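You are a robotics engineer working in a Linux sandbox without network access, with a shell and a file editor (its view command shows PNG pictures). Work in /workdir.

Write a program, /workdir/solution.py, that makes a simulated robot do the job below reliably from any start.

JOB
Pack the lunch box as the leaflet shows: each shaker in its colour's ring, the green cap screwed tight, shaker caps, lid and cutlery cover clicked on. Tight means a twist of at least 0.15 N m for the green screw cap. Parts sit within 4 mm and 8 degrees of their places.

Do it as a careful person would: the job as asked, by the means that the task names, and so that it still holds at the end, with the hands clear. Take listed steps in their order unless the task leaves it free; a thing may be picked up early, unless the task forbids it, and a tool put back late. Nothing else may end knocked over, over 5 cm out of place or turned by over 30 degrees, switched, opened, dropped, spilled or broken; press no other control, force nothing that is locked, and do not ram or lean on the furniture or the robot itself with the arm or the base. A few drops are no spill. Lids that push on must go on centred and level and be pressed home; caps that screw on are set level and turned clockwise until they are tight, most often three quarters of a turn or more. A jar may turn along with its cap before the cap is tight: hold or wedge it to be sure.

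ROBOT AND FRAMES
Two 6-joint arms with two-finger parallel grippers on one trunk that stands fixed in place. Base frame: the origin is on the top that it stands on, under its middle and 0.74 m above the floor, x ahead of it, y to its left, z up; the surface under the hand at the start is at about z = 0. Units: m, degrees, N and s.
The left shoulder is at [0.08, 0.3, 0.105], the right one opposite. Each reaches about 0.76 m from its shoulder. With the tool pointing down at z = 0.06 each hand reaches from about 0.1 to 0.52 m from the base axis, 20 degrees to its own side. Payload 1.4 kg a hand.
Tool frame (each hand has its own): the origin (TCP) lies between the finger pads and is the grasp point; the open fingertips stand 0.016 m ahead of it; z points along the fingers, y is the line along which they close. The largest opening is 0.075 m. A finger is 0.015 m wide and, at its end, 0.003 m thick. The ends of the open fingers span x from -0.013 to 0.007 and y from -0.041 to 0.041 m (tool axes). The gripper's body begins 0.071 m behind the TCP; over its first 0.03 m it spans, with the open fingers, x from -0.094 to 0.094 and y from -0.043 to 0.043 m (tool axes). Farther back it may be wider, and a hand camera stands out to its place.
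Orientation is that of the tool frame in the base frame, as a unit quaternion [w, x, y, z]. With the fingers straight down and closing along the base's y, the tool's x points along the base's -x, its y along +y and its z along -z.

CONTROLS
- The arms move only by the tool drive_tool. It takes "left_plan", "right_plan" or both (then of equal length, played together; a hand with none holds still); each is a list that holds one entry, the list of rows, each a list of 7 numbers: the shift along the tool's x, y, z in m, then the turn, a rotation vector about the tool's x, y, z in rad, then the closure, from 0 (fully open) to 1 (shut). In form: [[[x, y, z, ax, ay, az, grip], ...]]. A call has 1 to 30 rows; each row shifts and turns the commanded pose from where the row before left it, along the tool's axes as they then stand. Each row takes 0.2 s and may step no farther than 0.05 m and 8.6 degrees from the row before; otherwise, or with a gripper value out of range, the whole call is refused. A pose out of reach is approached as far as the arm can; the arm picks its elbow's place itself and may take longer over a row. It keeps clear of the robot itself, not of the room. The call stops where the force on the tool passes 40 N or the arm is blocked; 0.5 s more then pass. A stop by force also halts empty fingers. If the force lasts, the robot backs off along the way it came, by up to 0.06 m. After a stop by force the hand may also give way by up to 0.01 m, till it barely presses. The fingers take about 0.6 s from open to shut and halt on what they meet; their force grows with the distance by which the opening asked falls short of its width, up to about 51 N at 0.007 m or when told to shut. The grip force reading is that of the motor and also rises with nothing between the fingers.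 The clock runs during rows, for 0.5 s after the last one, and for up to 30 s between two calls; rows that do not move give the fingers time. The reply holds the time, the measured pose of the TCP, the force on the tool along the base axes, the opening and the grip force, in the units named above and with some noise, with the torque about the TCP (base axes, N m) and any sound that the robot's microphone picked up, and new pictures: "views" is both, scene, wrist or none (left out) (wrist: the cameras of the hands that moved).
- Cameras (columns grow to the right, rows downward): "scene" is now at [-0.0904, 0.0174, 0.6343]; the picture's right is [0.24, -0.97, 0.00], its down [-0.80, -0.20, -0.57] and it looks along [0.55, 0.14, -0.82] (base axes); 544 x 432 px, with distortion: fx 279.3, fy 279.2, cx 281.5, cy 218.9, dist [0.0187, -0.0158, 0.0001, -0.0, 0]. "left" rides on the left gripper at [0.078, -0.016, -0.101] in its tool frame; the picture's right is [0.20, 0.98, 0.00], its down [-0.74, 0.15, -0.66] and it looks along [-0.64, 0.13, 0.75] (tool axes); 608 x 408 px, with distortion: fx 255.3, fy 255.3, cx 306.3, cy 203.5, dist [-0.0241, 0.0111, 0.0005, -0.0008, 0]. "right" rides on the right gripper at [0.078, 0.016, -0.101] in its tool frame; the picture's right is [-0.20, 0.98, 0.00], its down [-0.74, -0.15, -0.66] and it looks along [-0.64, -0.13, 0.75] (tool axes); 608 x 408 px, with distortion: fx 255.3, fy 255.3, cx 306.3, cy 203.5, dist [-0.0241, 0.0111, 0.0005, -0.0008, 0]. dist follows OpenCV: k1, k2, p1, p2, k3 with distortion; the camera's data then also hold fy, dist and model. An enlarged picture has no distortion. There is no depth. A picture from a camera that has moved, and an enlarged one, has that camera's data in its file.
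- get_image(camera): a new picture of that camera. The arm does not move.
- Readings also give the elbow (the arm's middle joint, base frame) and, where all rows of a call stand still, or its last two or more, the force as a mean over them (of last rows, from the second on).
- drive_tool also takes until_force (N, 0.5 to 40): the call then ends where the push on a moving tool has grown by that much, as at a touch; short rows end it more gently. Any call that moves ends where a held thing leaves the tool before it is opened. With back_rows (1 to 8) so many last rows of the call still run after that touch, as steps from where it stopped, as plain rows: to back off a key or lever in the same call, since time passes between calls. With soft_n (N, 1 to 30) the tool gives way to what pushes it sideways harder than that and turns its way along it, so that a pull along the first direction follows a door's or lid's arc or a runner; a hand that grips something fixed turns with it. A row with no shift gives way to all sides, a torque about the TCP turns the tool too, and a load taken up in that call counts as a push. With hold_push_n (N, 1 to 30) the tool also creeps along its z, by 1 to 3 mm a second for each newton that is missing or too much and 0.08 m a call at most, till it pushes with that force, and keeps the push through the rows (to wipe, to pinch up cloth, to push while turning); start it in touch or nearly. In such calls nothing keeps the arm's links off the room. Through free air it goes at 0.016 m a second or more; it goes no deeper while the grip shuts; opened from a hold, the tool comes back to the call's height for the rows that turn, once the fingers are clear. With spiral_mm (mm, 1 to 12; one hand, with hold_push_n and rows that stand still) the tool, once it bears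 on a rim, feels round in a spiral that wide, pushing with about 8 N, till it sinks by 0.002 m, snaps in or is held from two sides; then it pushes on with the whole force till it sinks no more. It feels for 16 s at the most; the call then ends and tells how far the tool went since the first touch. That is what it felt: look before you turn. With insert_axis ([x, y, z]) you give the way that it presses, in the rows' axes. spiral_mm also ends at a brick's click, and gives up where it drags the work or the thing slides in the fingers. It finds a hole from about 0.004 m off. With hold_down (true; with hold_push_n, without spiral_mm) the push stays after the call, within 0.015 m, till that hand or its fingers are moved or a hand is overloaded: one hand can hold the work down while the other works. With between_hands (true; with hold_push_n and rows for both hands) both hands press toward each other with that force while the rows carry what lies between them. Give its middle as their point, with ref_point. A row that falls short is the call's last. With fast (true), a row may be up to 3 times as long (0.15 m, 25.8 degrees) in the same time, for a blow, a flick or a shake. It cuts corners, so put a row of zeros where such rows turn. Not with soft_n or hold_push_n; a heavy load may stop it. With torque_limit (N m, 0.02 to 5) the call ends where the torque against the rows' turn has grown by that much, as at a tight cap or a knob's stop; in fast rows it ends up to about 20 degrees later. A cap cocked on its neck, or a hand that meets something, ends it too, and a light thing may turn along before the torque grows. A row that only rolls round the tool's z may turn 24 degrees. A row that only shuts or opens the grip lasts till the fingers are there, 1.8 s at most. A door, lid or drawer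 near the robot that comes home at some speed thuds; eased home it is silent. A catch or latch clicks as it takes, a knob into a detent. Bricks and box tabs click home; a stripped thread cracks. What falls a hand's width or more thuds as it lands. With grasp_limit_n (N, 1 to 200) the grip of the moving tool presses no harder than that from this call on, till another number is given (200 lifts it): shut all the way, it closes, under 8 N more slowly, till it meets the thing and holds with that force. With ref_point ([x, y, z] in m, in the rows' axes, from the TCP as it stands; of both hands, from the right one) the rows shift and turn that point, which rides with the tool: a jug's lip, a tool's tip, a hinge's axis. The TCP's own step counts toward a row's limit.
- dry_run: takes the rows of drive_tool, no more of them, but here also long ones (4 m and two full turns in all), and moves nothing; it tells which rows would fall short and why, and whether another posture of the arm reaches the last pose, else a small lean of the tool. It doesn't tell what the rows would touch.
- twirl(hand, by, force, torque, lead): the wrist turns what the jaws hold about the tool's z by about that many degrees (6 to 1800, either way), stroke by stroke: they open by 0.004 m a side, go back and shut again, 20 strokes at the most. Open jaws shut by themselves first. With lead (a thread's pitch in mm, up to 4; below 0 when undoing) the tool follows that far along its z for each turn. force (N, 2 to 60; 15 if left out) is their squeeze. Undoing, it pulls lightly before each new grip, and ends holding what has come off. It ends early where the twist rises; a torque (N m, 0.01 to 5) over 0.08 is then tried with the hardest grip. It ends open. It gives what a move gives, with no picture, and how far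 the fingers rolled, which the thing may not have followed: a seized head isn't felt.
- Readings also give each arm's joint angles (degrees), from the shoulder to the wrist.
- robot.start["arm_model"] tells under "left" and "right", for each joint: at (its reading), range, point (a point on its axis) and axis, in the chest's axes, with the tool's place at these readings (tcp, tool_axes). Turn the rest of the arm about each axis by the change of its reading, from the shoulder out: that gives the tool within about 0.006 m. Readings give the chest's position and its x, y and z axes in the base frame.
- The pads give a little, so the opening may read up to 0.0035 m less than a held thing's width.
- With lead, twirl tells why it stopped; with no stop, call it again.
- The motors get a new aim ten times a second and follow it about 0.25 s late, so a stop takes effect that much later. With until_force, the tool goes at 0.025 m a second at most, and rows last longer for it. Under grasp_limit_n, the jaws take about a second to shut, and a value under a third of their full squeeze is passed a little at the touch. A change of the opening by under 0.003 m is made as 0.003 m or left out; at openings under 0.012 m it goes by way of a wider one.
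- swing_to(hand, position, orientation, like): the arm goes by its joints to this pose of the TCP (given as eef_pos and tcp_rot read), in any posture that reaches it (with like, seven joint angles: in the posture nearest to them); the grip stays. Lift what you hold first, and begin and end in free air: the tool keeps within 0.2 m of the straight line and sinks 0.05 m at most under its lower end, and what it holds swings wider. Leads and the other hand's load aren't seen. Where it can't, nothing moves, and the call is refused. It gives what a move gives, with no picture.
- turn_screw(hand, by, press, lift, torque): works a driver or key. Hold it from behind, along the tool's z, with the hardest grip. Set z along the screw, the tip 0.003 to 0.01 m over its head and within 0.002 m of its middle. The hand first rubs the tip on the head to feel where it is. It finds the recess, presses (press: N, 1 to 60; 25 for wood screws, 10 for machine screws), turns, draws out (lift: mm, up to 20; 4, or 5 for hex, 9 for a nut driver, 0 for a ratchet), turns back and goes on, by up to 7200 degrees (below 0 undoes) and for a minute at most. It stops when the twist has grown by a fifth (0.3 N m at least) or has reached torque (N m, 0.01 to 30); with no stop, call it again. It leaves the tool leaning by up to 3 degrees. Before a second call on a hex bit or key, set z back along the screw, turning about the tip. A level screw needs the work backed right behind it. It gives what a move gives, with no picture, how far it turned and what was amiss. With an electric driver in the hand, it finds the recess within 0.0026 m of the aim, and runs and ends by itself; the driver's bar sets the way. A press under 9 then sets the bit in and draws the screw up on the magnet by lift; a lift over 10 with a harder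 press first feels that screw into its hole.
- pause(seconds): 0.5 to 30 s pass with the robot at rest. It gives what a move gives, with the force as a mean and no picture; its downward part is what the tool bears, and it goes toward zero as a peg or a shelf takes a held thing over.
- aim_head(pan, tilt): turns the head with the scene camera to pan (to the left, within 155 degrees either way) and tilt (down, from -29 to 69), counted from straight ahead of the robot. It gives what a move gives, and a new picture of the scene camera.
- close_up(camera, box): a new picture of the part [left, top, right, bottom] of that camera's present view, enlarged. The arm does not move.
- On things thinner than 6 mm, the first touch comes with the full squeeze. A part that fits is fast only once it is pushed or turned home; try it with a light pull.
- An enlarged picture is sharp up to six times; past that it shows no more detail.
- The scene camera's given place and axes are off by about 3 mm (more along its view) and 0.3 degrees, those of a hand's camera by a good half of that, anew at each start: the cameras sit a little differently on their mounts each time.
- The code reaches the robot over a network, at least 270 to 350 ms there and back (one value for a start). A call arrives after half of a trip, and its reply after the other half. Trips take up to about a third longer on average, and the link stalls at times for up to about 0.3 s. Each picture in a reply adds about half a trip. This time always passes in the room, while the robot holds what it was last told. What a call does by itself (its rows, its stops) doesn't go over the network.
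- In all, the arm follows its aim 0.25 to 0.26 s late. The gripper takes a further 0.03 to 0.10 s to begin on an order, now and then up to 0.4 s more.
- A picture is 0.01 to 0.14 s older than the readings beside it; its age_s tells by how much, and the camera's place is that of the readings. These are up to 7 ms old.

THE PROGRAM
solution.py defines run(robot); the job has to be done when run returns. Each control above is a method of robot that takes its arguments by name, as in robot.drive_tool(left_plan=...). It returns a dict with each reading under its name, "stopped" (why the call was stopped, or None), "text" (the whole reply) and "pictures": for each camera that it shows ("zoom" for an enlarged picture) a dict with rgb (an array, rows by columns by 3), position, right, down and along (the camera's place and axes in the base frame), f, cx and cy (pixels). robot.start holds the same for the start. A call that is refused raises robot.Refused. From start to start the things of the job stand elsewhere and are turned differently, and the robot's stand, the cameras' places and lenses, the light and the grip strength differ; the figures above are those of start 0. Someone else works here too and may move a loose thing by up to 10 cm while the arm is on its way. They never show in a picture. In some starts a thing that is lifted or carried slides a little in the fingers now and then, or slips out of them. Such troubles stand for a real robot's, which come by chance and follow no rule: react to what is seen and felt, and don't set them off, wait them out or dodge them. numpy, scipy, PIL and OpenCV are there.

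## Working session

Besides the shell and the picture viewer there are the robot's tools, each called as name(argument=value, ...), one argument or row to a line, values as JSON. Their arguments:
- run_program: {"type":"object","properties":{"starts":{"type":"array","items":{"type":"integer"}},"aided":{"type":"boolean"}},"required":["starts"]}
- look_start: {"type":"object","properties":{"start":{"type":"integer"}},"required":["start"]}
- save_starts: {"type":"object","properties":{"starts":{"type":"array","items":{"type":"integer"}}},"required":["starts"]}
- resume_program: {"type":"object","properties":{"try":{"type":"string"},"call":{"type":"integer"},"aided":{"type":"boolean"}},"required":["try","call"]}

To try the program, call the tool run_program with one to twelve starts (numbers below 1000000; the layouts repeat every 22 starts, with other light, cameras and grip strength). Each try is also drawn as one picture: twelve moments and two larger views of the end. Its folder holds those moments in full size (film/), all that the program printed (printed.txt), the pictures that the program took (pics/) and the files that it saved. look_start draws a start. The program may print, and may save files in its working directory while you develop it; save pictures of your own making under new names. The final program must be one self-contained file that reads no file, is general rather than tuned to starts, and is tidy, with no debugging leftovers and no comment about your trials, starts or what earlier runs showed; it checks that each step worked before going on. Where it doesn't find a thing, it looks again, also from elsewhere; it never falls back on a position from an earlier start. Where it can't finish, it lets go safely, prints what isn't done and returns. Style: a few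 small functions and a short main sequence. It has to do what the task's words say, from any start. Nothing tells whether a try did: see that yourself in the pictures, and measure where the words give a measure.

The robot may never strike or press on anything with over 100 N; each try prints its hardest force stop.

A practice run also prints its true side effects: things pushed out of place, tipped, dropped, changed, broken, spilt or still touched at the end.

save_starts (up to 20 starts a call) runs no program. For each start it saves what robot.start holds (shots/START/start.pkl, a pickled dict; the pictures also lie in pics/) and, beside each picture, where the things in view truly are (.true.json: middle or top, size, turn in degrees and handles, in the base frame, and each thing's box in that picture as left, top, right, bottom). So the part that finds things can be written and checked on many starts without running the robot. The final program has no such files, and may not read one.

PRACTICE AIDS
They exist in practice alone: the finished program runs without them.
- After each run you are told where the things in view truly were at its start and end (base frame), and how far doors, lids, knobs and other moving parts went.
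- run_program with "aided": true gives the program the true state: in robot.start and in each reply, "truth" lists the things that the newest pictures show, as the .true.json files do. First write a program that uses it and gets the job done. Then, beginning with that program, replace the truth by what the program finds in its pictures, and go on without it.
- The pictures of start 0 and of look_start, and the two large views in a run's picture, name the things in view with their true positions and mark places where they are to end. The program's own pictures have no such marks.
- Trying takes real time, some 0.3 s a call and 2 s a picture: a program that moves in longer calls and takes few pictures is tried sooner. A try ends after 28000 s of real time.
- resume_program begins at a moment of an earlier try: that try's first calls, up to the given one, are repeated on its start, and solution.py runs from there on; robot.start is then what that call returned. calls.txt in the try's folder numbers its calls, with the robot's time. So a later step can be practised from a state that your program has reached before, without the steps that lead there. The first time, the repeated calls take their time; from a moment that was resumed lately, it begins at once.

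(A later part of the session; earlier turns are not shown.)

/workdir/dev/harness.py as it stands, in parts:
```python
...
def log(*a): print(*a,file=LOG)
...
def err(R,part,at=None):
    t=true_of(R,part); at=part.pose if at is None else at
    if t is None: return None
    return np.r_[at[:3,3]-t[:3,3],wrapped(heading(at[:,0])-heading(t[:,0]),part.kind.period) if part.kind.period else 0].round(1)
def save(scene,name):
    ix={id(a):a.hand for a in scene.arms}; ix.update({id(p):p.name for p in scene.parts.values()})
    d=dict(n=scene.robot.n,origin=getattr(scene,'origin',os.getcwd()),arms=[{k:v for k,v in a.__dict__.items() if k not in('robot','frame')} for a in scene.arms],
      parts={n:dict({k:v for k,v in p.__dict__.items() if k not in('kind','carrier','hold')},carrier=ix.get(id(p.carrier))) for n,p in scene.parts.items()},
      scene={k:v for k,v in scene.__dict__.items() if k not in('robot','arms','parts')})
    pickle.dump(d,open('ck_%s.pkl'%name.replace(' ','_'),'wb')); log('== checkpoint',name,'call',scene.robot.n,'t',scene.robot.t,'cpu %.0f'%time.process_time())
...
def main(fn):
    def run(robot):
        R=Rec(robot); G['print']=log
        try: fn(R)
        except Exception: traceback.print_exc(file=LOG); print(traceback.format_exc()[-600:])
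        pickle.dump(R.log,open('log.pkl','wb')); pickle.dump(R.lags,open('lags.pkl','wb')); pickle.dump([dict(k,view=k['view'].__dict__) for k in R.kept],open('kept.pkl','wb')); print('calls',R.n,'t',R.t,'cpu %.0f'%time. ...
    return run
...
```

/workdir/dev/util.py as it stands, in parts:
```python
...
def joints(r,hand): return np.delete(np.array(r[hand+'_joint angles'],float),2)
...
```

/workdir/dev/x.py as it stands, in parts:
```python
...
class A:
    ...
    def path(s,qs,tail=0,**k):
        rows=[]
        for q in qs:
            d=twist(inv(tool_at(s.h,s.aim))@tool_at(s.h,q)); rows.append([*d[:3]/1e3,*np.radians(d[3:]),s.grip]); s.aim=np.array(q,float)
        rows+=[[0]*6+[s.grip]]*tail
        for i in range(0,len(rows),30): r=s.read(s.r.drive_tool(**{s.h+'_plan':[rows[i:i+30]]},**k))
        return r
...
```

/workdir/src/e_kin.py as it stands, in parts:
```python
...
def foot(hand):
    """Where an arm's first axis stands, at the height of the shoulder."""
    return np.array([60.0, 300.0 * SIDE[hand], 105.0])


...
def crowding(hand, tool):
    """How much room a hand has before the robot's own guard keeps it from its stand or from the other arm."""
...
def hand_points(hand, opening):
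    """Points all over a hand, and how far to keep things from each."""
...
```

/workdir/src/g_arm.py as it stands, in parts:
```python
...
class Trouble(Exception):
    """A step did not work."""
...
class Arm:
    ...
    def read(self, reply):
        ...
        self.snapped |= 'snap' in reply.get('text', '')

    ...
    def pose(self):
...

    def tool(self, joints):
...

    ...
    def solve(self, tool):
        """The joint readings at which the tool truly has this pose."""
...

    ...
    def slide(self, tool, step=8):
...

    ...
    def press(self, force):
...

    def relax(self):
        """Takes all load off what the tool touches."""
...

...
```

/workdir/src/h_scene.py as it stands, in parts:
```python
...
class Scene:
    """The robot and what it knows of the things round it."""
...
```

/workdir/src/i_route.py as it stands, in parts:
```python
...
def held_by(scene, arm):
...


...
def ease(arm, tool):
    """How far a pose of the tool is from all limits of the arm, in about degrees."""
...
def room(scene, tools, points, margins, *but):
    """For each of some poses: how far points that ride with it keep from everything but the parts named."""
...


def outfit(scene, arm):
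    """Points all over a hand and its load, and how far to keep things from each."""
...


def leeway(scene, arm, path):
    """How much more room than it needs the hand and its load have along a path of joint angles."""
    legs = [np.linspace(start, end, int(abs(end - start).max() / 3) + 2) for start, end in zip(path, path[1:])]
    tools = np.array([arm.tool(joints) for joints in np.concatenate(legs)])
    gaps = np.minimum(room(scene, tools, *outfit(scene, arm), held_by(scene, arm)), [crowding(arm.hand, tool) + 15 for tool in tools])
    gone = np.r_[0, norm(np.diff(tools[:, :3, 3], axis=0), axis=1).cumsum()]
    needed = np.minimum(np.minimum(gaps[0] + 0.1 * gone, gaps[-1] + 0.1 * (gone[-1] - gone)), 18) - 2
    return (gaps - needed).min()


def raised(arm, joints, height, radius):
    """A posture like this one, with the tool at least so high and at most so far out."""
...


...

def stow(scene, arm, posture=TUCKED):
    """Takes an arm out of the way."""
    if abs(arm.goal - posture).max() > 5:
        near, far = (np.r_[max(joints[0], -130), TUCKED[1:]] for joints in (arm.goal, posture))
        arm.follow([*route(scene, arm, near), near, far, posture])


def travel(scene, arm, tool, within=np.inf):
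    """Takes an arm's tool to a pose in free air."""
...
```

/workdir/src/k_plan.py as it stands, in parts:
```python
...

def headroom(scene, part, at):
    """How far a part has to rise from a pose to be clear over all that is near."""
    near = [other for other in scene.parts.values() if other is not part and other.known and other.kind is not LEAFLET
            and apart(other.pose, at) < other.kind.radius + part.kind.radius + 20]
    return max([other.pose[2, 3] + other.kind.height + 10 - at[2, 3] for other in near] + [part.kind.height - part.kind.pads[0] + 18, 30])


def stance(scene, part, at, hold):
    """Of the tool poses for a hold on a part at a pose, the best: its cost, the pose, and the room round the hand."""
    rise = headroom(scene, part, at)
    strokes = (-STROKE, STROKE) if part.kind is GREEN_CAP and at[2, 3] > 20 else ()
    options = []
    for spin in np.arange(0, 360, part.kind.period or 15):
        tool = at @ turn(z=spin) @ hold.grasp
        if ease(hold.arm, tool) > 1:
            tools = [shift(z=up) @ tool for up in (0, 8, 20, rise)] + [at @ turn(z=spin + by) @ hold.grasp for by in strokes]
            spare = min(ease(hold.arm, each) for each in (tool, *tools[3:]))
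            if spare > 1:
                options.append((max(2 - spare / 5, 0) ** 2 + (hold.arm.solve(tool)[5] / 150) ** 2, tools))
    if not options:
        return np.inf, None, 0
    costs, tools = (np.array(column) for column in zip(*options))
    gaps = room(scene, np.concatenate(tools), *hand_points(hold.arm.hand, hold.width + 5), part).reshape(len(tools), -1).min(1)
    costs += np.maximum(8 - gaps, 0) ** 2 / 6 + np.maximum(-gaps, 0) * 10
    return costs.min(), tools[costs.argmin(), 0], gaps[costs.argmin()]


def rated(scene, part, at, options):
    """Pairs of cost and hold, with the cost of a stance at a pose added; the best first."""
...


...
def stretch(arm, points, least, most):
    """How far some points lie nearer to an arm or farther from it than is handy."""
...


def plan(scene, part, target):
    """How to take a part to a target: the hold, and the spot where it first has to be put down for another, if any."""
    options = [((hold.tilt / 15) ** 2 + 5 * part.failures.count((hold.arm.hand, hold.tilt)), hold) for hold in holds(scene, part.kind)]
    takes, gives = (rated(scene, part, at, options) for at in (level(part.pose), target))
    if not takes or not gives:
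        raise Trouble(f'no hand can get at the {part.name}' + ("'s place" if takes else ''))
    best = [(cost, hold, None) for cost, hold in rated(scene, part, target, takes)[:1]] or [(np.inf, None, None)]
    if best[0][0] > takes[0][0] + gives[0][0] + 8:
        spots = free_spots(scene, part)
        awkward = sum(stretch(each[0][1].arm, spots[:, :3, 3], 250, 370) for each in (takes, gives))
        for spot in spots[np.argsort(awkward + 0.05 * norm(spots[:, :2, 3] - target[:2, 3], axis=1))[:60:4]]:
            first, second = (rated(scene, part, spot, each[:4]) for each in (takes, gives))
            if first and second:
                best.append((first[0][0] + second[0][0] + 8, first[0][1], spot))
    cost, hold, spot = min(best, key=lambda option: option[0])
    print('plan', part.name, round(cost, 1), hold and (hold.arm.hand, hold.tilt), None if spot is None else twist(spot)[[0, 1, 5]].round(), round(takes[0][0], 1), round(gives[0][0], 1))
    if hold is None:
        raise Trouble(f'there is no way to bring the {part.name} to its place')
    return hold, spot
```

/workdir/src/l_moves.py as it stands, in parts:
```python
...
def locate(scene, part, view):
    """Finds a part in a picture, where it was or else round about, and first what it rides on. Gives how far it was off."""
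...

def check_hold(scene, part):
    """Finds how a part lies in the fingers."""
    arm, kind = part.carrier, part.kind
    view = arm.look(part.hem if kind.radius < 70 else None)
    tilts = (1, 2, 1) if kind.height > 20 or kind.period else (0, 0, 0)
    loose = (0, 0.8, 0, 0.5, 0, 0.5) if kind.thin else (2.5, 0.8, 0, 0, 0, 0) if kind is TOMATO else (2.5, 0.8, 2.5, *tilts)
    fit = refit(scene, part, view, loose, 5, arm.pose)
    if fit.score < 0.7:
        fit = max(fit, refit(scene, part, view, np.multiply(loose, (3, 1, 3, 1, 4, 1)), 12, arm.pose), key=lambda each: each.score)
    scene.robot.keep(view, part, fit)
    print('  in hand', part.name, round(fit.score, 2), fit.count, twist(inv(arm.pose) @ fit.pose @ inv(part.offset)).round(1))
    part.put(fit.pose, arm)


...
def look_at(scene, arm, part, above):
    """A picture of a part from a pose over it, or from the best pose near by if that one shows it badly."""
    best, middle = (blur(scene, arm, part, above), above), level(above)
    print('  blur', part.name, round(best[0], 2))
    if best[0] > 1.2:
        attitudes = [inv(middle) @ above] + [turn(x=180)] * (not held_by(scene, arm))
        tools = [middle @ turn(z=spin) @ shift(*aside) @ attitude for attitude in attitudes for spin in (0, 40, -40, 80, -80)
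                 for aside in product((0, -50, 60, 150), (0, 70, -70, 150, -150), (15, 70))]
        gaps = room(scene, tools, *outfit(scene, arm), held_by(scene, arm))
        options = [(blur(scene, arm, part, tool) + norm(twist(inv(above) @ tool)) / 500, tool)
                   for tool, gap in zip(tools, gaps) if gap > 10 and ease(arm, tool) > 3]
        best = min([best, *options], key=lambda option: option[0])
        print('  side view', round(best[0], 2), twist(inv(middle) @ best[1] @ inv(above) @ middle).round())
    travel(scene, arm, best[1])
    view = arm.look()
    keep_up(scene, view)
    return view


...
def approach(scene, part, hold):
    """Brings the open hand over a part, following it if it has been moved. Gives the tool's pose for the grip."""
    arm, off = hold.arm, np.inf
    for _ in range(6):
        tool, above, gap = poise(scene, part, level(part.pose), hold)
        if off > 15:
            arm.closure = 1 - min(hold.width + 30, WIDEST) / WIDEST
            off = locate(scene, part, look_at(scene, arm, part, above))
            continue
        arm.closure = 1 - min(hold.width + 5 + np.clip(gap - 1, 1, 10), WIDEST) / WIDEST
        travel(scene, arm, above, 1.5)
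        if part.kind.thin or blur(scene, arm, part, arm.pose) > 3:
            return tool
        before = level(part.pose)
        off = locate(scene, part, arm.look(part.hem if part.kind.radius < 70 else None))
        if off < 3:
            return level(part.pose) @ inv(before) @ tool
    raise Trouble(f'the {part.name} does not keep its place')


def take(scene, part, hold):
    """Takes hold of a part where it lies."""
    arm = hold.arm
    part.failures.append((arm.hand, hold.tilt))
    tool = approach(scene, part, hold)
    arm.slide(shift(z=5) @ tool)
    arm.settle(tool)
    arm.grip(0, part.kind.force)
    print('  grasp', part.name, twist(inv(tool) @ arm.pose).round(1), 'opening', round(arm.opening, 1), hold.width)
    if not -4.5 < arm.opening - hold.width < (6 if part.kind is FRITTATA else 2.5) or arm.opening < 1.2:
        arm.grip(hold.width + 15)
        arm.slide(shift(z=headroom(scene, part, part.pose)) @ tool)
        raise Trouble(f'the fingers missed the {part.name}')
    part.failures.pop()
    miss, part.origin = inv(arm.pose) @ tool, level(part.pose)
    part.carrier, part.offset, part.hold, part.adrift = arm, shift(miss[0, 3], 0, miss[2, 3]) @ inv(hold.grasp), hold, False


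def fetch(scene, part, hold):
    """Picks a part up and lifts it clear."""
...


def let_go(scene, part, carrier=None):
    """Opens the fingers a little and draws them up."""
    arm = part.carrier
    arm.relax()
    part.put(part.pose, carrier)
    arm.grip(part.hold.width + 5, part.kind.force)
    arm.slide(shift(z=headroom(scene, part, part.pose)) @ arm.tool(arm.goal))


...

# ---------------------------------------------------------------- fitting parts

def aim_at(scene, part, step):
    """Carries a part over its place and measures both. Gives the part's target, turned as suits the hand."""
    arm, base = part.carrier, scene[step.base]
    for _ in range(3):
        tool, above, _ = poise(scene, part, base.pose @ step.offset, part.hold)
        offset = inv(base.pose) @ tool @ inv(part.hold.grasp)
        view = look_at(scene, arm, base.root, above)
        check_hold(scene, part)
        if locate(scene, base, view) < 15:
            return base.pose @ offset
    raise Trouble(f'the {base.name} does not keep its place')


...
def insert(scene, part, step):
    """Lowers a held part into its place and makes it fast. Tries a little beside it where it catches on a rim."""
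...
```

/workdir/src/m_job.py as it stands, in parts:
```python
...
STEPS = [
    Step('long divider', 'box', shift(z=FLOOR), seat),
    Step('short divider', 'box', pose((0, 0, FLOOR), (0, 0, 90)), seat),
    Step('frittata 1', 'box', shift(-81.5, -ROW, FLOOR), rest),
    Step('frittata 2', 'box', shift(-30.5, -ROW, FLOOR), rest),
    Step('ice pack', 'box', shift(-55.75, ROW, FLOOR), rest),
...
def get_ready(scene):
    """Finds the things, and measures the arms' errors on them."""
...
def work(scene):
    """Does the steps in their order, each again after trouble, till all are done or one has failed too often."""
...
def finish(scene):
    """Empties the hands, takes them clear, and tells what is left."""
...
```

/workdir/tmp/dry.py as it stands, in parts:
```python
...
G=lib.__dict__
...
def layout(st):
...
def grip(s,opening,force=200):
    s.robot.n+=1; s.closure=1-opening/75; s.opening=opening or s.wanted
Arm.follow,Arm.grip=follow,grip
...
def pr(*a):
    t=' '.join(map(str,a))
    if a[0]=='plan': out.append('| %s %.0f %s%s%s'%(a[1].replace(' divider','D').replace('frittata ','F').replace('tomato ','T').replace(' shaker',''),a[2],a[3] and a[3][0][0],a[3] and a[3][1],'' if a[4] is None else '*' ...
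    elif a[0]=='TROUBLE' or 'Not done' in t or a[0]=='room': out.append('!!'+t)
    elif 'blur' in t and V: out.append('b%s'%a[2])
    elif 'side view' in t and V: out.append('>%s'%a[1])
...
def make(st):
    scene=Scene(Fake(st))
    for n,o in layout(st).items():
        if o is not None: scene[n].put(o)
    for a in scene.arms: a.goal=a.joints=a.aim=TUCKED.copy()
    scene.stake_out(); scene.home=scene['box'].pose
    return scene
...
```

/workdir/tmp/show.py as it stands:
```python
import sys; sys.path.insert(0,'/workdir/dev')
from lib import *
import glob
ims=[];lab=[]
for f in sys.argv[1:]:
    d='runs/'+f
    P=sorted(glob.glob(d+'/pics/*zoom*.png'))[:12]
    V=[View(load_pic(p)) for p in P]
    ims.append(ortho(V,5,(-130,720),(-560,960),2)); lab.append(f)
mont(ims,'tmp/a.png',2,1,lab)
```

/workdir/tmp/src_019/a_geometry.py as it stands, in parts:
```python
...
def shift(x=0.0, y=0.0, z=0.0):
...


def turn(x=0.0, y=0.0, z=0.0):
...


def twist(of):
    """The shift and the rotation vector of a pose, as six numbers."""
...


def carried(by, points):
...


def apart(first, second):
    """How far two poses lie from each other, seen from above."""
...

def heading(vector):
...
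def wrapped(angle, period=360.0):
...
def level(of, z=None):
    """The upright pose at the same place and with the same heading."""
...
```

```bash
cd /workdir; sed -i 's/if best\[0\] > 1.2:/if best[0] > (1 if part.kind.thin else 1.7):/' src/l_moves.py; (python3 tmp/dry.py 2 3 4 5 6  > tmp/d1.txt 2>&1 &  python3 tmp/dry.py 9 12 13 14 16 8 > tmp/d2.txt 2>&1; wait); cat tmp/d1.txt tmp/d2.txt; python3 - <<'EOF'
import sys; sys.path.insert(0,'/workdir/tmp'); sys.argv=['']
from dry import *
for st in (0,1,2,3,4,5,6,7,9,12,13,14,16,18):
    try: L=layout(st)
    except Exception as e: continue
    c=L['cover']; 
    if c is None: continue
    d=c[:2,3]-foot('left')[:2]; print(st,twist(c)[[0,1]].round(),round(norm(d)),round(wrapped(heading(c[:,0])-heading(d),180)), 'lid',round(norm(L['lid'][:2,3]-foot('left')[:2])),'spoon',round(norm(L['spoon'][:2,3]-foot('left')[:2])))
EOF
```

```text
2 [240. 330. 179.] 22s 410 calls | longD 2 l-12 | shortD 1 l0 | F1 12 r0* | F1 4 l12 | F2 4 l0 | ice pack 4 l0 | T1 11 l0 | T2 23 r24* | T2 5 l12 | T3 44 l-24 !!TROUBLE no hand can get at the pepper shaker's place FAILED | salt 6 l-12 | pot 7 l12 | black cap 11 l-35 | white cap 2 l-12 | green cap 3 l-12 | lid 0 l0 | spoon 24 l0 | fork 24 l0 | cover 19 l45* | cover 0 l0
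3 [ 213.  467. -167.] 24s 391 calls | longD 1 l12 | shortD 1 l12 | F1 4 l12 | F2 4 l0 | ice pack 4 l0 | T1 4 l24 | T2 1 l0 | T3 19 l45* | T3 1 l0 | pepper 19 l35* | pepper 5 l-12 | salt 0 l0 | pot 4 l0 | black cap 2 l0 | white cap 0 l0 | green cap 8 l-24 | lid 1 l0 !!TROUBLE no hand can get at the spoon FAILED | fork 36 l35 | cover 9 l45
4 [ 323. -131.  -89.] 11s 330 calls ?long divider ?short divider | F1 4 r12 | F2 4 r0 | ice pack 4 r0 | T1 3 r-12 | T2 1 r0 | T3 3 r0 | pepper 2 r0 | salt 0 r0 | pot 2 r0 | black cap 10 r-35 | white cap 2 r-12 | green cap 2 r0 | lid 3 l24 | spoon 31 l24 | fork 31 l24 | cover 3 l24
5 [240. 211. 177.] 22s 433 calls | longD 1 l0 | shortD 1 l0 | F1 10 l24 | F2 4 l0 | ice pack 12 r0* | ice pack 4 l0 | T1 10 l35 | T2 3 l12 | T3 50 l-24 | pepper 2 l0 | salt 0 l0 | pot 9 l35 | black cap 14 r35* | black cap 0 l0 | white cap 8 r0* | white cap 0 l0 | green cap 1 l0 | lid 0 l0 | spoon 24 l0 | fork 24 l0 | cover 1 l12
6 [243. 364. 131.] 74s 303 calls | longD 1 l0 | shortD 1 l0 | F1 5 l12 | F2 10 l24 | ice pack 4 l0 | T1 17 l45 | T2 1 l0 | T3 19 l0 | pepper 4 l0 | salt 10 r-12* !!TROUBLE there is no clear way for the right arm FAILED | pot 3 l12 | pot 4 l0 | pot 5 l24 | pot 7 l-12 | pot 8 l12 | pot 9 l0 | pot 10 l24 FAILED | black cap 4 l24 | black cap 7 l-12 | black cap 8 l-24 | black cap 8 l35 | black cap 9 l24 | black cap 12 l-12 | black cap 13 l-24 FAILED | white cap 0 l0 | white cap 1 l-12 | white cap 2 l12 | white cap 3 l-24 | white cap 5 l24 | white cap 5 l0 | white cap 6 l-12 FAILED | green cap 2 l0 | green cap 4 l-12 | green cap 4 l12 | green cap 6 l24 | green cap 7 l-24 | green cap 7 l0 | green cap 9 l-12 FAILED | lid 1 l12 | lid 3 l24 | lid 6 l35 | lid 6 l12 | lid 8 l24 | lid 9 l45 | lid 11 l35 FAILED | spoon 29 l12 | spoon 31 l24 | spoon 32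 l-12 | spoon 34 l12 | spoon 36 l35 | spoon 36 l24 | spoon 37 l-24* FAILED | fork 25 l0 | fork 27 l12 | fork 30 l0 | fork 31 l24 | fork 32 l12 | fork 35 l0 | fork 36 l35 FAILED | cover 10 l45 | cover 15 l45 | cover 20 l45 | cover 25 l45 | cover 30 l45 | cover 35 l45 | cover 40 l45 FAILED
9 [303. 271. -89.] 20s 415 calls | longD 1 l0 | shortD 1 l0 | F1 5 l12 | F2 4 l0 | ice pack 12 r0* | ice pack 4 l0 | T1 3 l12 | T2 1 l0 | T3 2 l0 | pepper 19 l45* | pepper 2 l0 | salt 0 l0 | pot 2 l0 | black cap 6 r35 | white cap 0 l0 | green cap 1 l0 | lid 0 l0 | spoon 24 l0 | fork 24 l0 | cover 3 l24
12 [245. 378.  -9.] 17s 395 calls | longD 1 l0 | shortD 1 l0 | F1 58 l-24 | F2 14 l0 | ice pack 4 l0 | T1 1 l0 | T2 2 l0 | T3 10 l35 | pepper 9 l24 | salt 0 l0 | pot 2 l0 | black cap 1 l12 | white cap 0 l0 | green cap 3 l24 | lid 0 l0 | spoon 39 l-24* | spoon 24 l0 | fork 24 l0 | cover 1 l12
13 [203. 458. -94.] 16s 338 calls | longD 2 l0 | shortD 1 l0 | F1 4 l12 | F2 4 l0 !!TROUBLE no hand can get at the ice pack FAILED | T1 4 l24 | T2 2 l0 | T3 25 l0 | pepper 2 l0 | salt 0 l0 | pot 2 l12 | black cap 2 l-12 | white cap 0 l0 | green cap 1 l0 | lid 1 l0 | spoon 31 l24 | fork 27 l12 !!TROUBLE no hand can get at the cover FAILED
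14 [ 248.  390. -170.] 20s 427 calls | longD 1 l0 | shortD 1 l0 | F1 13 l-12* | F1 4 l12 | F2 5 l12 | ice pack 4 l0 | T1 6 l24 | T2 2 l12 | T3 17 l35* | T3 4 l-12 | pepper 15 l-24 | salt 4 l-12 | pot 12 l0 | black cap 7 l-24 | white cap 2 l-12 | green cap 2 l0 | lid 1 l12 | spoon 27 l12 | fork 24 l0 | cover 17 l45* | cover 0 l0
16 [209. 519. -90.] 23s 364 calls ?pepper shaker ?salt shaker | longD 0 l0 | shortD 1 l0 | F1 4 l12 | F2 4 l0 | ice pack 4 l0 | T1 10 l35 | T2 1 l0 | T3 18 l0 | pot 4 l0 !!TROUBLE no hand can get at the black cap's place FAILED !!TROUBLE no hand can get at the white cap's place FAILED | green cap 9 l-24 !!TROUBLE there is no clear way for the left arm FAILED | lid 3 l24 | spoon 31 l24 | fork 27 l12 !!TROUBLE no hand can get at the cover FAILED
Traceback (most recent call last):
  File "/workdir/tmp/dry.py", line 45, in <module>
    out=[]; scene=make(st); t=time.time()
                  ~~~~^^^^
  File "/workdir/tmp/dry.py", line 38, in make
    for n,o in layout(st).items():
               ~~~~~~^^^^
  File "/workdir/tmp/dry.py", line 12, in layout
    f=[f for f in sorted(glob.glob('runs/*_start%d/ck_calibrated.pkl'%st))][-1]
      ~~~~~~~~~~~~~~~~~~~~~~~~~~~~~~~~~~~~~~~~~~~~~~~~~~~~~~~~~~~~~~~~~~~~~^^^^
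IndexError: list index out of range
0 [593. 643.] 634 66 lid 342 spoon 432
1 [550. 654.] 604 35 lid 301 spoon 442
2 [556. 694.] 634 -59 lid 305 spoon 425
3 [349. 832.] 606 27 lid 433 spoon 592
4 [562. 301.] 502 -64 lid 243 spoon 478
5 [448. 570.] 473 58 lid 227 spoon 344
6 [483. 758.] 623 15 lid 437 spoon 495
7 [591. 485.] 562 74 lid 253 spoon 434
9 [417. 699.] 535 85 lid 341 spoon 451
12 [359. 641.] 454 43 lid 388 spoon 529
13 [534. 858.] 732 -25 lid 457 spoon 505
14 [573. 666.] 630 27 lid 398 spoon 469
16 [429. 925.] 726 79 lid 519 spoon 503
18 [625. 577.] 629 -45 lid 271 spoon 431
```

```bash
cd /workdir; cat > tmp/r2.py <<'EOF'
import sys; sys.path.insert(0,'/workdir/tmp')
import dry
from dry import *
dry.out=[]
_route=route
def route(scene,arm,joints):
    try: return _route(scene,arm,joints)
    except Trouble:
        print('from',arm.goal.round(),arm.tool(arm.goal)[:3,3].round(),'to',joints.round(),arm.tool(joints)[:3,3].round(),held_by(scene,arm) and held_by(scene,arm).name)
        hang=outfit(scene,arm)[0][:,2].max()
        for h in (60,115,210):
          for rad in (np.inf,330):
            first,last=([raised(arm,e,h+hang,o) for o in (np.inf,rad)] for e in (arm.goal,joints)); path=[arm.goal,*first,*last[::-1],joints]
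            J=np.concatenate([np.linspace(a,b,8) for a,b in zip(path,path[1:])]); T=np.array([arm.tool(j) for j in J])
            g=room(scene,T,*outfit(scene,arm),held_by(scene,arm)); c=np.array([crowding(arm.hand,t) for t in T])
            print(h,rad,'room',g.min().round(),g.argmin(),T[g.argmin()][:3,3].round(),'crowd',c.min().round(),c.argmin(),T[c.argmin()][:3,3].round(),J[c.argmin()].round(), 'ends',g[[0,-1]].round(),c[[0,-1]].round())
        raise SystemExit
G['route']=route
st=int(sys.argv[1]); scene=make(st)
for s in STEPS:
    if not scene[s.part].known or (st==16 and 'cap' in s.part and 'green' not in s.part): scene.done.add(s.part)
print({n:twist(p.pose)[[0,1,5]].round().tolist() for n,p in scene.parts.items() if p.known and p.kind.holds})
work(scene)
EOF
python3 tmp/r2.py 6; python3 tmp/r2.py 16;  python3 tmp/show.py 008_start13 008_start16 008_start12 008_start14
```

```text
{'box': [243.0, 364.0, 131.0], 'lid': [195.0, 716.0, 77.0], 'cover': [483.0, 758.0, 62.0], 'long divider': [476.0, 364.0, -84.0], 'short divider': [432.0, 359.0, -84.0], 'ice pack': [164.0, 149.0, 11.0], 'frittata 1': [379.0, 100.0, 49.0], 'frittata 2': [457.0, -29.0, 68.0], 'tomato 1': [639.0, 83.0, -0.0], 'tomato 2': [419.0, 242.0, -0.0], 'tomato 3': [469.0, 136.0, 0.0], 'pot': [281.0, -41.0, 0.0], 'salt shaker': [55.0, 67.0, 0.0], 'pepper shaker': [117.0, -29.0, -0.0], 'green cap': [326.0, 195.0, -0.0], 'white cap': [268.0, 82.0, -0.0], 'black cap': [526.0, 8.0, -0.0], 'spoon': [462.0, 588.0, -86.0], 'fork': [409.0, 584.0, -87.0]}
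from [79. 24. 89. 69. 78. 79.] [54. 67. 76.] to [73. 21. 93. 77. 90. -2.] [140. -41.  77.] salt shaker
60 inf room 11.0 18 [73. 33. 93.] crowd -60.0 19 [84. 17. 92.] [77. 22. 87. 77. 83. 44.] ends [20. 20.] [ 7. 45.]
60 330 room 3.0 17 [63. 18. 94.] crowd -75.0 18 [73.  6. 93.] [76. 17. 94. 74. 82. 55.] ends [20. 20.] [ 7. 45.]
115 inf room 20.0 0 [54. 67. 76.] crowd -60.0 19 [ 88.  30. 144.] [77. 22. 74. 86. 83. 44.] ends [20. 20.] [ 7. 45.]
115 330 room 17.0 17 [ 64.  23. 149.] crowd -74.0 18 [ 75.  15. 146.] [76. 16. 82. 84. 82. 55.] ends [20. 20.] [ 7. 45.]
210 inf room 20.0 0 [54. 67. 76.] crowd -77.0 7 [ 77. 187. 270.] [79. 37. 26. 86. 78. 79.] ends [20. 20.] [ 7. 45.]
210 330 room 20.0 0 [54. 67. 76.] crowd -77.0 7 [ 77. 187. 270.] [79. 37. 26. 86. 78. 79.] ends [20. 20.] [ 7. 45.]
{'box': [209.0, 519.0, -90.0], 'lid': [113.0, 817.0, 116.0], 'cover': [429.0, 925.0, 139.0], 'long divider': [377.0, 506.0, -90.0], 'short divider': [333.0, 506.0, -90.0], 'ice pack': [213.0, 255.0, 4.0], 'frittata 1': [211.0, 170.0, 64.0], 'frittata 2': [430.0, 108.0, 37.0], 'tomato 1': [481.0, 285.0, -0.0], 'tomato 2': [317.0, 358.0, -0.0], 'tomato 3': [298.0, 212.0, 0.0], 'pot': [179.0, 350.0, 0.0], 'green cap': [-33.0, 263.0, -0.0], 'white cap': [392.0, 421.0, -0.0], 'black cap': [120.0, 163.0, 0.0], 'spoon': [329.0, 725.0, -105.0], 'fork': [279.0, 739.0, -105.0]}
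from [146.  -2. 133.  72.  85.  10.] [-34. 262.  49.] to [-62.  20.  97.  81.  74.  40.] [245. 492.  86.] green cap
60 inf room -2.0 17 [-19. 204.  87.] crowd 3.0 0 [-34. 262.  49.] [146.  -2. 133.  72.  85.  10.] ends [20. 20.] [  3. 134.]
60 330 room -2.0 17 [-19. 204.  87.] crowd 3.0 0 [-34. 262.  49.] [146.  -2. 133.  72.  85.  10.] ends [20. 20.] [  3. 134.]
115 inf room 4.0 17 [-32. 178. 126.] crowd -6.0 18 [ 34. 127. 129.] [ 87.  -1. 108.  86.  82.  19.] ends [20. 20.] [  3. 134.]
115 330 room 4.0 17 [-32. 178. 126.] crowd -6.0 18 [ 34. 127. 129.] [ 87.  -1. 108.  86.  82.  19.] ends [20. 20.] [  3. 134.]
210 inf room -23.0 17 [-71.  99. 199.] crowd -46.0 18 [ 39.  38. 203.] [87.  2. 84. 86. 82. 19.] ends [20. 20.] [  3. 134.]
210 330 room -23.0 17 [-71.  99. 199.] crowd -46.0 18 [ 39.  38. 203.] [87.  2. 84. 86. 82. 19.] ends [20. 20.] [  3. 134.]
```

View /workdir/tmp/a.png

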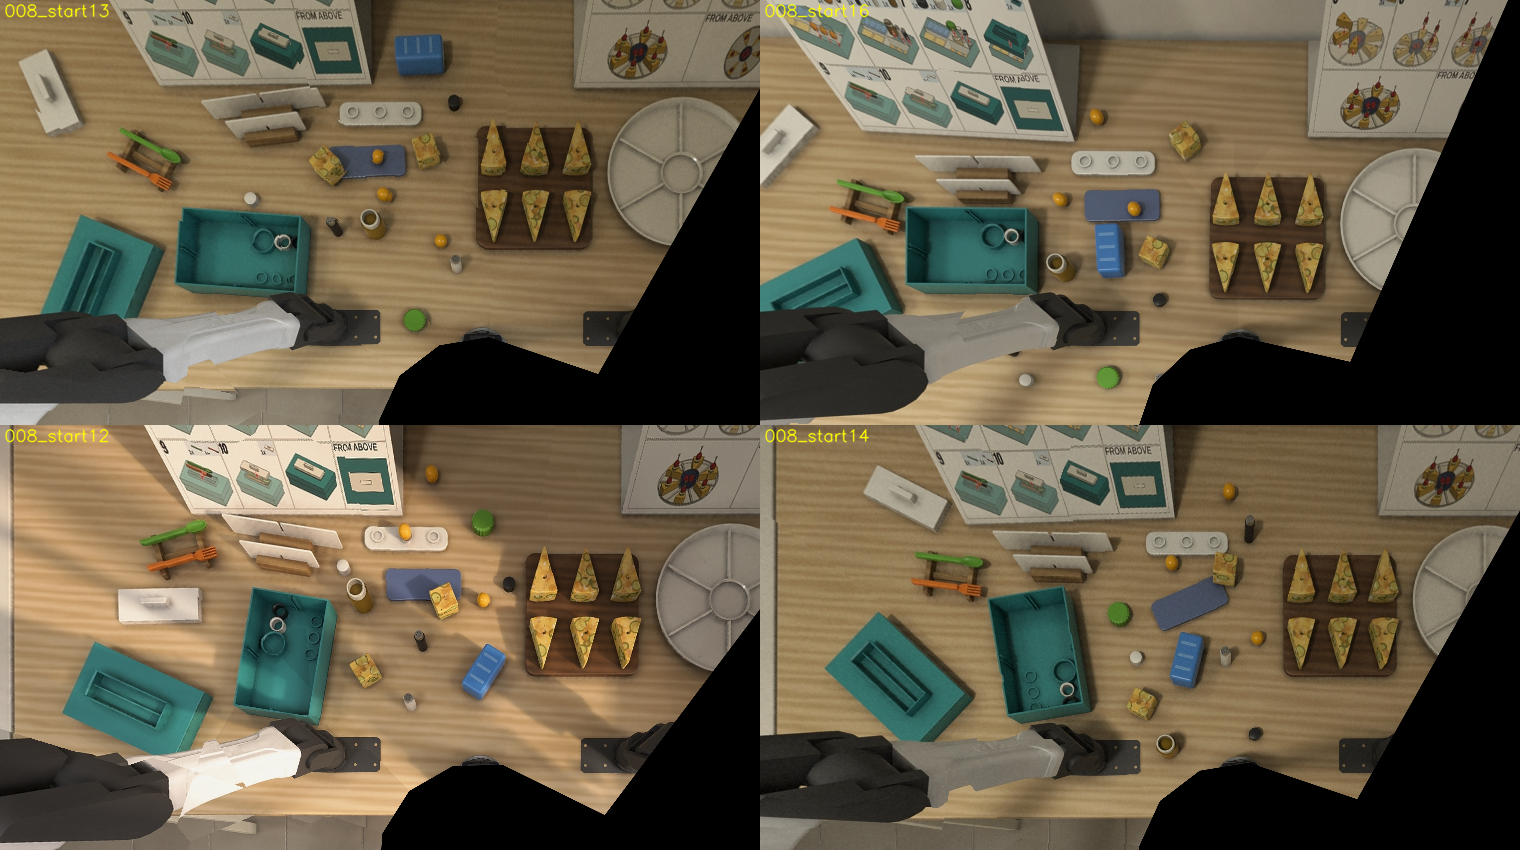

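```bash
cd /workdir; python3 - <<'EOF'
def sub(f,a,b,n=1):
    s=open('src/'+f).read(); assert s.count(a)>=1,(f,a); open('src/'+f,'w').write(s.replace(a,b) if n==0 else s.replace(a,b,n))
def between(f,a,b,new):
    s=open('src/'+f).read(); i=s.index(a); j=s.index(b,i) if b else len(s); open('src/'+f,'w').write(s[:i]+new+s[j:])
between('i_route.py','def leeway','def stow','''def pinch(scene, arm, path):
    """By how much the hand and its load lack room along a path of joint angles: in all, and at the worst."""
    legs = [np.linspace(start, end, int(abs(end - start).max() / 3) + 2) for start, end in zip(path, path[1:])]
    tools = np.array([arm.tool(joints) for joints in np.concatenate(legs)])
    gaps = np.minimum(room(scene, tools, *outfit(scene, arm), held_by(scene, arm)), [crowding(arm.hand, tool) + 15 for tool in tools])
    gone = np.r_[0, norm(np.diff(tools[:, :3, 3], axis=0), axis=1).cumsum()]
    needed = np.minimum(np.minimum(gaps[0] + 0.1 * gone, gaps[-1] + 0.1 * (gone[-1] - gone)), 18) - 2
    lack = np.maximum(needed - gaps, 0)
    return lack @ lack, lack.max()


def posture_for(arm, tool):
    return np.clip(arm.solve(tool), LOWEST + 2, HIGHEST - 2)


def raised(arm, joints, height, radius):
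    """A posture like this one, with the tool at least so high and at most so far out."""
    tool = arm.tool(joints)
    out = tool[:2, 3] - foot(arm.hand)[:2]
    return posture_for(arm, shift(*out * min(radius / norm(out) - 1, 0), max(height - tool[2, 3], 0)) @ tool)


def route(scene, arm, joints):
    """A clear path to a posture, without its end: up, over and down, and bent at random for as long as that helps."""
    ends, tried, chance = (arm.goal, joints), [], np.random.default_rng(0)
    hang, far = outfit(scene, arm)[0][:, 2].max(), apart(*map(arm.tool, ends)) > 100
    for height, radius in product((0, 60, 85, 115, 160, 210)[int(far):], (np.inf, 330)):
        first, last = ([raised(arm, end, height + hang, out) for out in (np.inf, radius)] for end in ends)
        vias = [*first, (first[1] + last[1]) / 2, *last[::-1]]
        tried.append((pinch(scene, arm, [ends[0], *vias, ends[1]]), vias))
        if tried[-1][0][0] == 0:
            return vias
    lack, vias = min(tried, key=lambda item: item[0])
    for which in chance.integers(len(vias), size=300):
        if lack[1] > 2:
            tool = arm.tool(vias[which])
            tool = pose(tool[:3, 3] + chance.normal(0, 18, 3), (0, 0, chance.normal(0, 15))) @ shift(*-tool[:3, 3]) @ tool
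            bent = [*vias[:which], posture_for(arm, tool), *vias[which + 1:]]
            lack, vias = min((lack, vias), (pinch(scene, arm, [ends[0], *bent, ends[1]]), bent), key=lambda item: item[0])
    if lack[1] > 12:
        raise Trouble(f'there is no clear way for the {arm.hand} arm')
    return vias


''')
between('k_plan.py','Hold = ','def headroom','''# `grasp` is the tool's pose in the thing's frame. It leans by `tilt` along the jaws and by `sway` across them.
Hold = namedtuple('Hold', 'arm grasp width gape tilt sway')
STROKE = 30


def holds(scene, part, sways=(0,)):
    """The ways to hold a part, each with its cost."""
    low, high = part.kind.pads
    for tilt, sway in product((0, 12, -12, 24, -24, 35, -35, 45, -45, -55), sways):
        axes = turn(y=-tilt) @ DOWN
        x, _, z = carried(axes, PAD).T
        pad = pose((0, 0, (low + high) / 2), (sway, 0, 0)) @ shift(-x[z - z.min() < high - low].mean(), 0, (low - high) / 2 - z.min())
        for (angle, along, across, width), arm in product(part.kind.holds, scene.arms):
            cost = (tilt / 15) ** 2 + (sway / 7) ** 2 + 5 * part.failures.count((arm.hand, tilt))
            yield cost, Hold(arm, turn(z=angle) @ shift(along, across) @ pad @ axes, width, width + 5 + 0.5 * abs(sway), tilt, sway)


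''')
sub('k_plan.py',"hand_points(hold.arm.hand, hold.width + 5)","hand_points(hold.arm.hand, hold.gape)")
between('k_plan.py','def plan','    if best[0][0] >','''def plan(scene, part, target):
    """How to take a part to a target: the hold, and the spot where it first has to be put down for another, if any."""
    takes, gives = (rated(scene, part, at, holds(scene, part)) for at in (level(part.pose), target))
    if not gives:
        raise Trouble(f'no hand can get at the place of the {part.name}')
    best = [(cost, hold, None) for cost, hold in rated(scene, part, target, takes)[:1]] or [(np.inf, None, None)]
    if not takes and not part.kind.thin:
        takes = rated(scene, part, level(part.pose), holds(scene, part, (14, -14) if part.kind is COVER else (14, -14, 26, -26)))
    if not takes:
        return None, None
''')
sub('k_plan.py',"    if best[0][0] > takes[0][0] + gives[0][0] + 8:","    if best[0][0] > takes[0][0] + gives[0][0] + 8 and not part.kind.thin:")
sub('k_plan.py',"hold and (hold.arm.hand, hold.tilt)","hold and (hold.arm.hand, hold.tilt + hold.sway / 100)")
sub('l_moves.py',"min(hold.width + 30, WIDEST)","min(hold.gape + 25, WIDEST)")
sub('l_moves.py',"min(hold.width + 5 + np.clip(gap - 1, 1, 10), WIDEST)","min(hold.gape + np.clip(gap - 1, 1, 10), WIDEST)")
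sub('l_moves.py',"(6 if part.kind is FRITTATA else 2.5) or","(6 if part.kind is FRITTATA else 2.5) + abs(hold.sway) / 2 or")
sub('l_moves.py',"arm.grip(hold.width + 15)","arm.grip(hold.gape + 10)")
sub('l_moves.py',"arm.grip(part.hold.width + 5, part.kind.force)","arm.grip(part.hold.gape, part.kind.force)")
sub('l_moves.py',"    check_hold(scene, part)\n    tool = tool @","    if not part.hold.sway:\n        check_hold(scene, part)\n    tool = tool @")
sub('l_moves.py',"""# ---------------------------------------------------------------- fitting parts
""",'''def draw_near(scene, part):
    """Draws a part that no hand can take toward the nearer arm, with the shut fingertips pressing on a corner of its top."""
    arm = min(scene.arms, key=lambda each: norm(part.pose[:3, 3] - foot(each.hand)))
    top, options = part.kind.solids[0].points.max(0), []
    for corner in carried(part.pose, [np.maximum(top - (14, 12, 0), 0) * (i, j, 1) for i in (-1, 1) for j in (-1, 1)]):
        outward = heading(corner - foot(arm.hand))
        for tilt, roll, veer in product((25, 35, 45, 52, 58), (0, 90, -90), (0, 25, -25)):
            tool = pose(corner, (0, 0, outward)) @ turn(y=-tilt) @ DOWN @ pose((0, 0, -16), (0, 0, roll))
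            pull = turn(z=outward + veer) @ shift(x=-110) @ turn(z=-outward - veer)
            tools = [shift(z=35) @ tool, shift(z=-4) @ tool, pull @ tool]
            if min(ease(arm, each) for each in tools) > 2:
                gap = min(room(scene, tools, *hand_points(arm.hand, 0), part).min(),
                          room(scene, [pull @ part.pose @ shift(z=12)], part.kind.hem * (1, 1, 0), np.full(len(part.kind.hem), 8), part)[0])
                options.append((tilt / 10 + abs(veer) / 20 + max(8 - gap, 0), tools[0] @ inv(part.pose), tools[0], pull))
    if not options or part.kind.thin:
        raise Trouble(f'no hand can get at the {part.name}')
    _, _, above, pull = min(options, key=lambda option: option[0])
    before = level(part.pose)
    print('draw', _[0, 0], arm.solve(above).round(), above[:3, 3].round(), pull[:2, 3].round())
    if locate(scene, part, look_at(scene, arm, part, above)) < 15:
        above = level(part.pose) @ inv(before) @ above
        arm.grip(0, 50)
        travel(scene, arm, above, 3)
        arm.slide(shift(z=-35) @ above, 4)
        arm.press(6)
        arm.slide(pull @ arm.tool(arm.goal), 6)
        arm.relax()
        arm.slide(shift(z=40) @ arm.tool(arm.goal))
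        part.put(pull @ part.pose)
        locate(scene, part, look_at(scene, arm, part, arm.tool(arm.goal)))


def make_room(scene, place, places):
    """Slides the box a little by its wall, if a place in it lies too near an arm's foot or too far from both."""
    box = scene['box']

    def awkward(at, points):
        return (np.min([stretch(arm, carried(at, points), 145, 430) for arm in scene.arms], 0) ** 2).sum()

    if awkward(box.pose, place) < 18 ** 2:
        return
    start = level(box.pose, 0)
    if scene.home is None or apart(start, scene.home) > 50:
        scene.home = start
    ends = [shift(x, y) @ scene.home @ turn(z=angle) for x, y in product(range(-40, 41, 8), repeat=2) if np.hypot(x, y) < 41
            for angle in range(-24, 25, 6)]
    rim = np.concatenate([np.c_[BOX.solids[0].rim(120)[0], np.full(120, z)] for z in (5, 15, 35)])
    inside = [part for part in scene.parts.values() if part.root is box]
    for end in sorted(ends, key=lambda at: awkward(at, places) + norm(twist(inv(start) @ at))):
        if awkward(end, places) > 0.6 * awkward(start, places):
            return
        way = [start @ pose(*np.split(share * twist(inv(start) @ end), 2)) for share in (0, 0.3, 0.65, 1)]
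        gaps = room(scene, way, rim, np.zeros(len(rim)), *inside)
        for _, hold in rated(scene, box, start, holds(scene, box)) if gaps[1:].min() > min(gaps[0], 7) else ():
            if ease(hold.arm, end @ hold.grasp) > 2 and room(scene, [end @ hold.grasp], *hand_points(hold.arm.hand, hold.gape), *inside)[0] > 5:
                print('room', twist(inv(start) @ end).round(), round(awkward(start, places)), round(awkward(end, places)), hold.arm.hand, hold.tilt)
                take(scene, box, hold)
                try:
                    if apart(box.pose, start) < 10:
                        hold.arm.slide(level(end, box.pose[2, 3] + 0.5) @ inv(box.offset), 3)
                finally:
                    let_go(scene, box)
                box.put(level(box.pose, 0))
                box.doubt = 3
                return


# ---------------------------------------------------------------- fitting parts
''')
sub('m_job.py',"""    for _ in range(3):
        hold, spot = plan(scene, part, base.pose @ step.offset)
        fetch(scene, part, hold)
""","""    elif base.kind is BOX:
        make_room(scene, step.offset[None, :3, 3], [each.offset[:3, 3] for each in STEPS[STEPS.index(step):] if each.base == 'box'])
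    for _ in range(5):
        hold, spot = plan(scene, part, base.pose @ step.offset)
        if hold is None:
            draw_near(scene, part)
            continue
        fetch(scene, part, hold)
""")
sub('m_job.py',"for each in STEPS[STEPS.index(step):] if each.base == 'box'])","for each in STEPS if each.base == 'box' and each.part not in scene.done])")
EOF
sed -i "s/or a\[0\]=='room'/or a[0] in('room','draw')/; s/; scene.home=scene\['box'\].pose//; s/s.opening=opening or s.wanted/s.opening=opening or getattr(s,'wanted',0)/" tmp/dry.py
(python3 tmp/dry.py 2 3 5 6 18 > tmp/d1.txt 2>&1 &  python3 tmp/dry.py 12 13 14 16 > tmp/d2.txt 2>&1; wait); cat tmp/d1.txt tmp/d2.txt
```

```text
2 [240. 330. 179.] 21s 439 calls | longD 2 l-12.0 | shortD 1 l0.0 | F1 12 r0.0* | F1 4 l12.0 | F2 4 l0.0 | ice pack 4 l0.0 | T1 11 l0.0 | T2 23 r24.0* | T2 5 l12.0 !!room [-40.  -9.   0.   0.   0. -24.] 5790 336 left 0 | T3 1 l0.0 !!room [ 8. 39.  0.  0.  0. 48.] 339 53 left 0 | pepper 2 l0.0 | salt 0 l0.0 | pot 2 l12.0 | black cap 0 l0.0 | white cap 1 l-12.0 | green cap 1 l0.0 | lid 0 l0.0 | spoon 24 l0.0 | fork 24 l0.0 | cover 11 l45.0
3 [ 213.  467. -167.] 26s 427 calls | longD 1 l12.0 | shortD 1 l12.0 | F1 4 l12.0 | F2 4 l0.0 | ice pack 4 l0.0 | T1 4 l24.0 | T2 1 l0.0 | T3 19 l45.0* | T3 1 l0.0 | pepper 19 l35.0* | pepper 5 l-12.0 | salt 0 l0.0 | pot 4 l0.0 | black cap 2 l0.0 | white cap 0 l0.0 | green cap 8 l-24.0 | lid 1 l0.0 | spoon 45 l34.86* | spoon 24 l0.0 | fork 36 l35.0 | cover 9 l45.0
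5 [240. 211. 177.] 21s 429 calls | longD 1 l0.0 | shortD 1 l0.0 | F1 10 l24.0 | F2 4 l0.0 | ice pack 12 r0.0* | ice pack 4 l0.0 | T1 10 l35.0 | T2 3 l12.0 !!room [-2. 32.  0.  0.  0. 24.] 1624 0 left 0 | T3 3 l-12.0 | pepper 2 l0.0 | salt 0 l0.0 | pot 2 r12.0 | black cap 14 r35.0* | black cap 0 l0.0 | white cap 2 r12.0 | green cap 1 l0.0 | lid 0 l0.0 | spoon 24 l0.0 | fork 24 l0.0 | cover 1 l12.0
6 [243. 364. 131.] 19s 397 calls | longD 1 l0.0 | shortD 1 l0.0 | F1 5 l12.0 | F2 10 l24.0 | ice pack 4 l0.0 | T1 17 l45.0 | T2 1 l0.0 | T3 19 l0.0 | pepper 4 l0.0 | salt 10 r-12.0* | salt 0 l0.0 | pot 3 l12.0 | black cap 4 l24.0 | white cap 0 l0.0 | green cap 2 l0.0 | lid 1 l12.0 | spoon 29 l12.0 | fork 25 l0.0 | cover 10 l45.0
18 [298. 198. -92.] 20s 417 calls | longD 1 l0.0 | shortD 1 l0.0 | F1 4 l0.0 | F2 12 r0.0* | F2 4 l0.0 | ice pack 9 l-12.0 | T1 2 l0.0 | T2 2 r12.0 | T3 8 r12.0 | pepper 6 r12.0 | salt 0 l0.0 | pot 3 l12.0 | black cap 1 l0.0 | white cap 3 r24.0 | green cap 7 r35.0 | lid 0 l0.0 | spoon 24 l0.0 | fork 24 l0.0 | cover 21 l44.86* | cover 0 l0.0
12 [245. 378.  -9.] 17s 391 calls | longD 1 l0.0 | shortD 1 l0.0 !!room [ 14.  10.   0.   0.   0. -18.] 983 0 left 0 | F1 4 l0.0 | F2 5 l12.0 | ice pack 4 l0.0 | T1 1 l0.0 | T2 2 l0.0 | T3 10 l35.0 | pepper 9 l24.0 | salt 0 l0.0 | pot 2 l0.0 | black cap 1 l12.0 | white cap 0 l0.0 | green cap 3 l24.0 | lid 0 l0.0 | spoon 41 l-24.0 | fork 24 l0.0 | cover 1 l12.0
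13 [203. 458. -94.] 17s 418 calls | longD 2 l0.0 | shortD 1 l0.0 | F1 4 l12.0 | F2 4 l0.0 | ice pack 18 l24.14* | ice pack 4 l0.0 | T1 4 l24.0 | T2 2 l0.0 !!room [-9.  7.  0.  0.  0. 12.] 439 0 left 0 | T3 18 l0.0 | pepper 2 l0.0 | salt 0 l0.0 | pot 2 l0.0 | black cap 2 l-12.0 | white cap 0 l0.0 | green cap 1 l0.0 | lid 1 l-12.0 | spoon 31 l24.0 | fork 27 l12.0 !!draw -0.8887159685296183 [-46.  54.  56.  24.  93. -87.] [476. 805.  55.] [-99. -47.] | cover 9 l45.0
14 [ 248.  390. -170.] 24s 441 calls | longD 1 l0.0 | shortD 1 l0.0 | F1 13 l-12.0* | F1 4 l12.0 | F2 5 l12.0 | ice pack 4 l0.0 | T1 6 l24.0 | T2 2 l12.0 | T3 17 l35.0* | T3 4 l-12.0 !!room [-16.   3.   0.   0.   0.  24.] 1507 0 left 0 | pepper 12 r24.0* | pepper 1 l0.0 | salt 0 l0.0 | pot 5 l0.0 | black cap 1 l0.0 | white cap 0 l0.0 | green cap 1 l0.0 | lid 1 l12.0 | spoon 27 l12.0 | fork 27 l12.0 | cover 9 l45.0
16 [209. 519. -90.] 17s 306 calls ?pepper shaker ?salt shaker | longD 0 l0.0 | shortD 1 l0.0 | F1 4 l12.0 | F2 4 l0.0 | ice pack 4 l0.0 | T1 10 l35.0 | T2 1 l0.0 | T3 18 l0.0 | pot 4 l0.0 !!TROUBLE no hand can get at the place of the black cap FAILED !!TROUBLE no hand can get at the place of the white cap FAILED | green cap 9 l-24.0 | lid 3 l24.0 | spoon 31 l24.0 | fork 27 l12.0 !!draw 0.5054120775432135 [-60.  70.  29.  26.  93. -87.] [362. 942.  54.] [ -47. -100.] | cover 10 l45.0
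```

```bash
cd /workdir; sed -i 's/if awkward(box.pose, place) < 18 \*\* 2:/if awkward(box.pose, place) < 22 ** 2:/' src/l_moves.py
python3 - <<'EOF'
s=open('/workdir/src/l_moves.py').read()
s=s.replace("options.append((tilt / 10 + abs(veer) / 20 + max(8 - gap, 0), tools[0] @ inv(part.pose), tools[0], pull))","options.append((tilt / 10 + abs(veer) / 20 + max(8 - gap, 0), tools[0], pull))")
s=s.replace("_, _, above, pull = min(","_, above, pull = min(").replace("print('draw', _[0, 0],","print('draw', _,")
open('/workdir/src/l_moves.py','w').write(s)
s=open('/workdir/dev/harness.py').read()
s=s.replace("print('calls',R.n,'t',R.t,'cpu %.0f'%time.process_time())","import resource; print('calls',R.n,'t',R.t,'cpu %.0f'%time.process_time(),'MB',resource.getrusage(0).ru_maxrss//1000)")
open('/workdir/dev/harness.py','w').write(s)
EOF
cat > solution.py <<'EOF'
import sys; sys.path.insert(0,'/workdir/dev')
from harness import *
@main
def run(R):
    scene=R.scene=Scene(R)
    get_ready(scene); save(scene,'calibrated')
    log('survey',{n:err(R,p) if p.known else 'MISSING' for n,p in scene.parts.items() if p.kind.holds})
    work(scene); finish(scene)
EOF
df -h /workdir | tail -1; du -sh runs
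```

```text
/dev/vda        252G  2.5G   79G   4% /
1008M	runs
```

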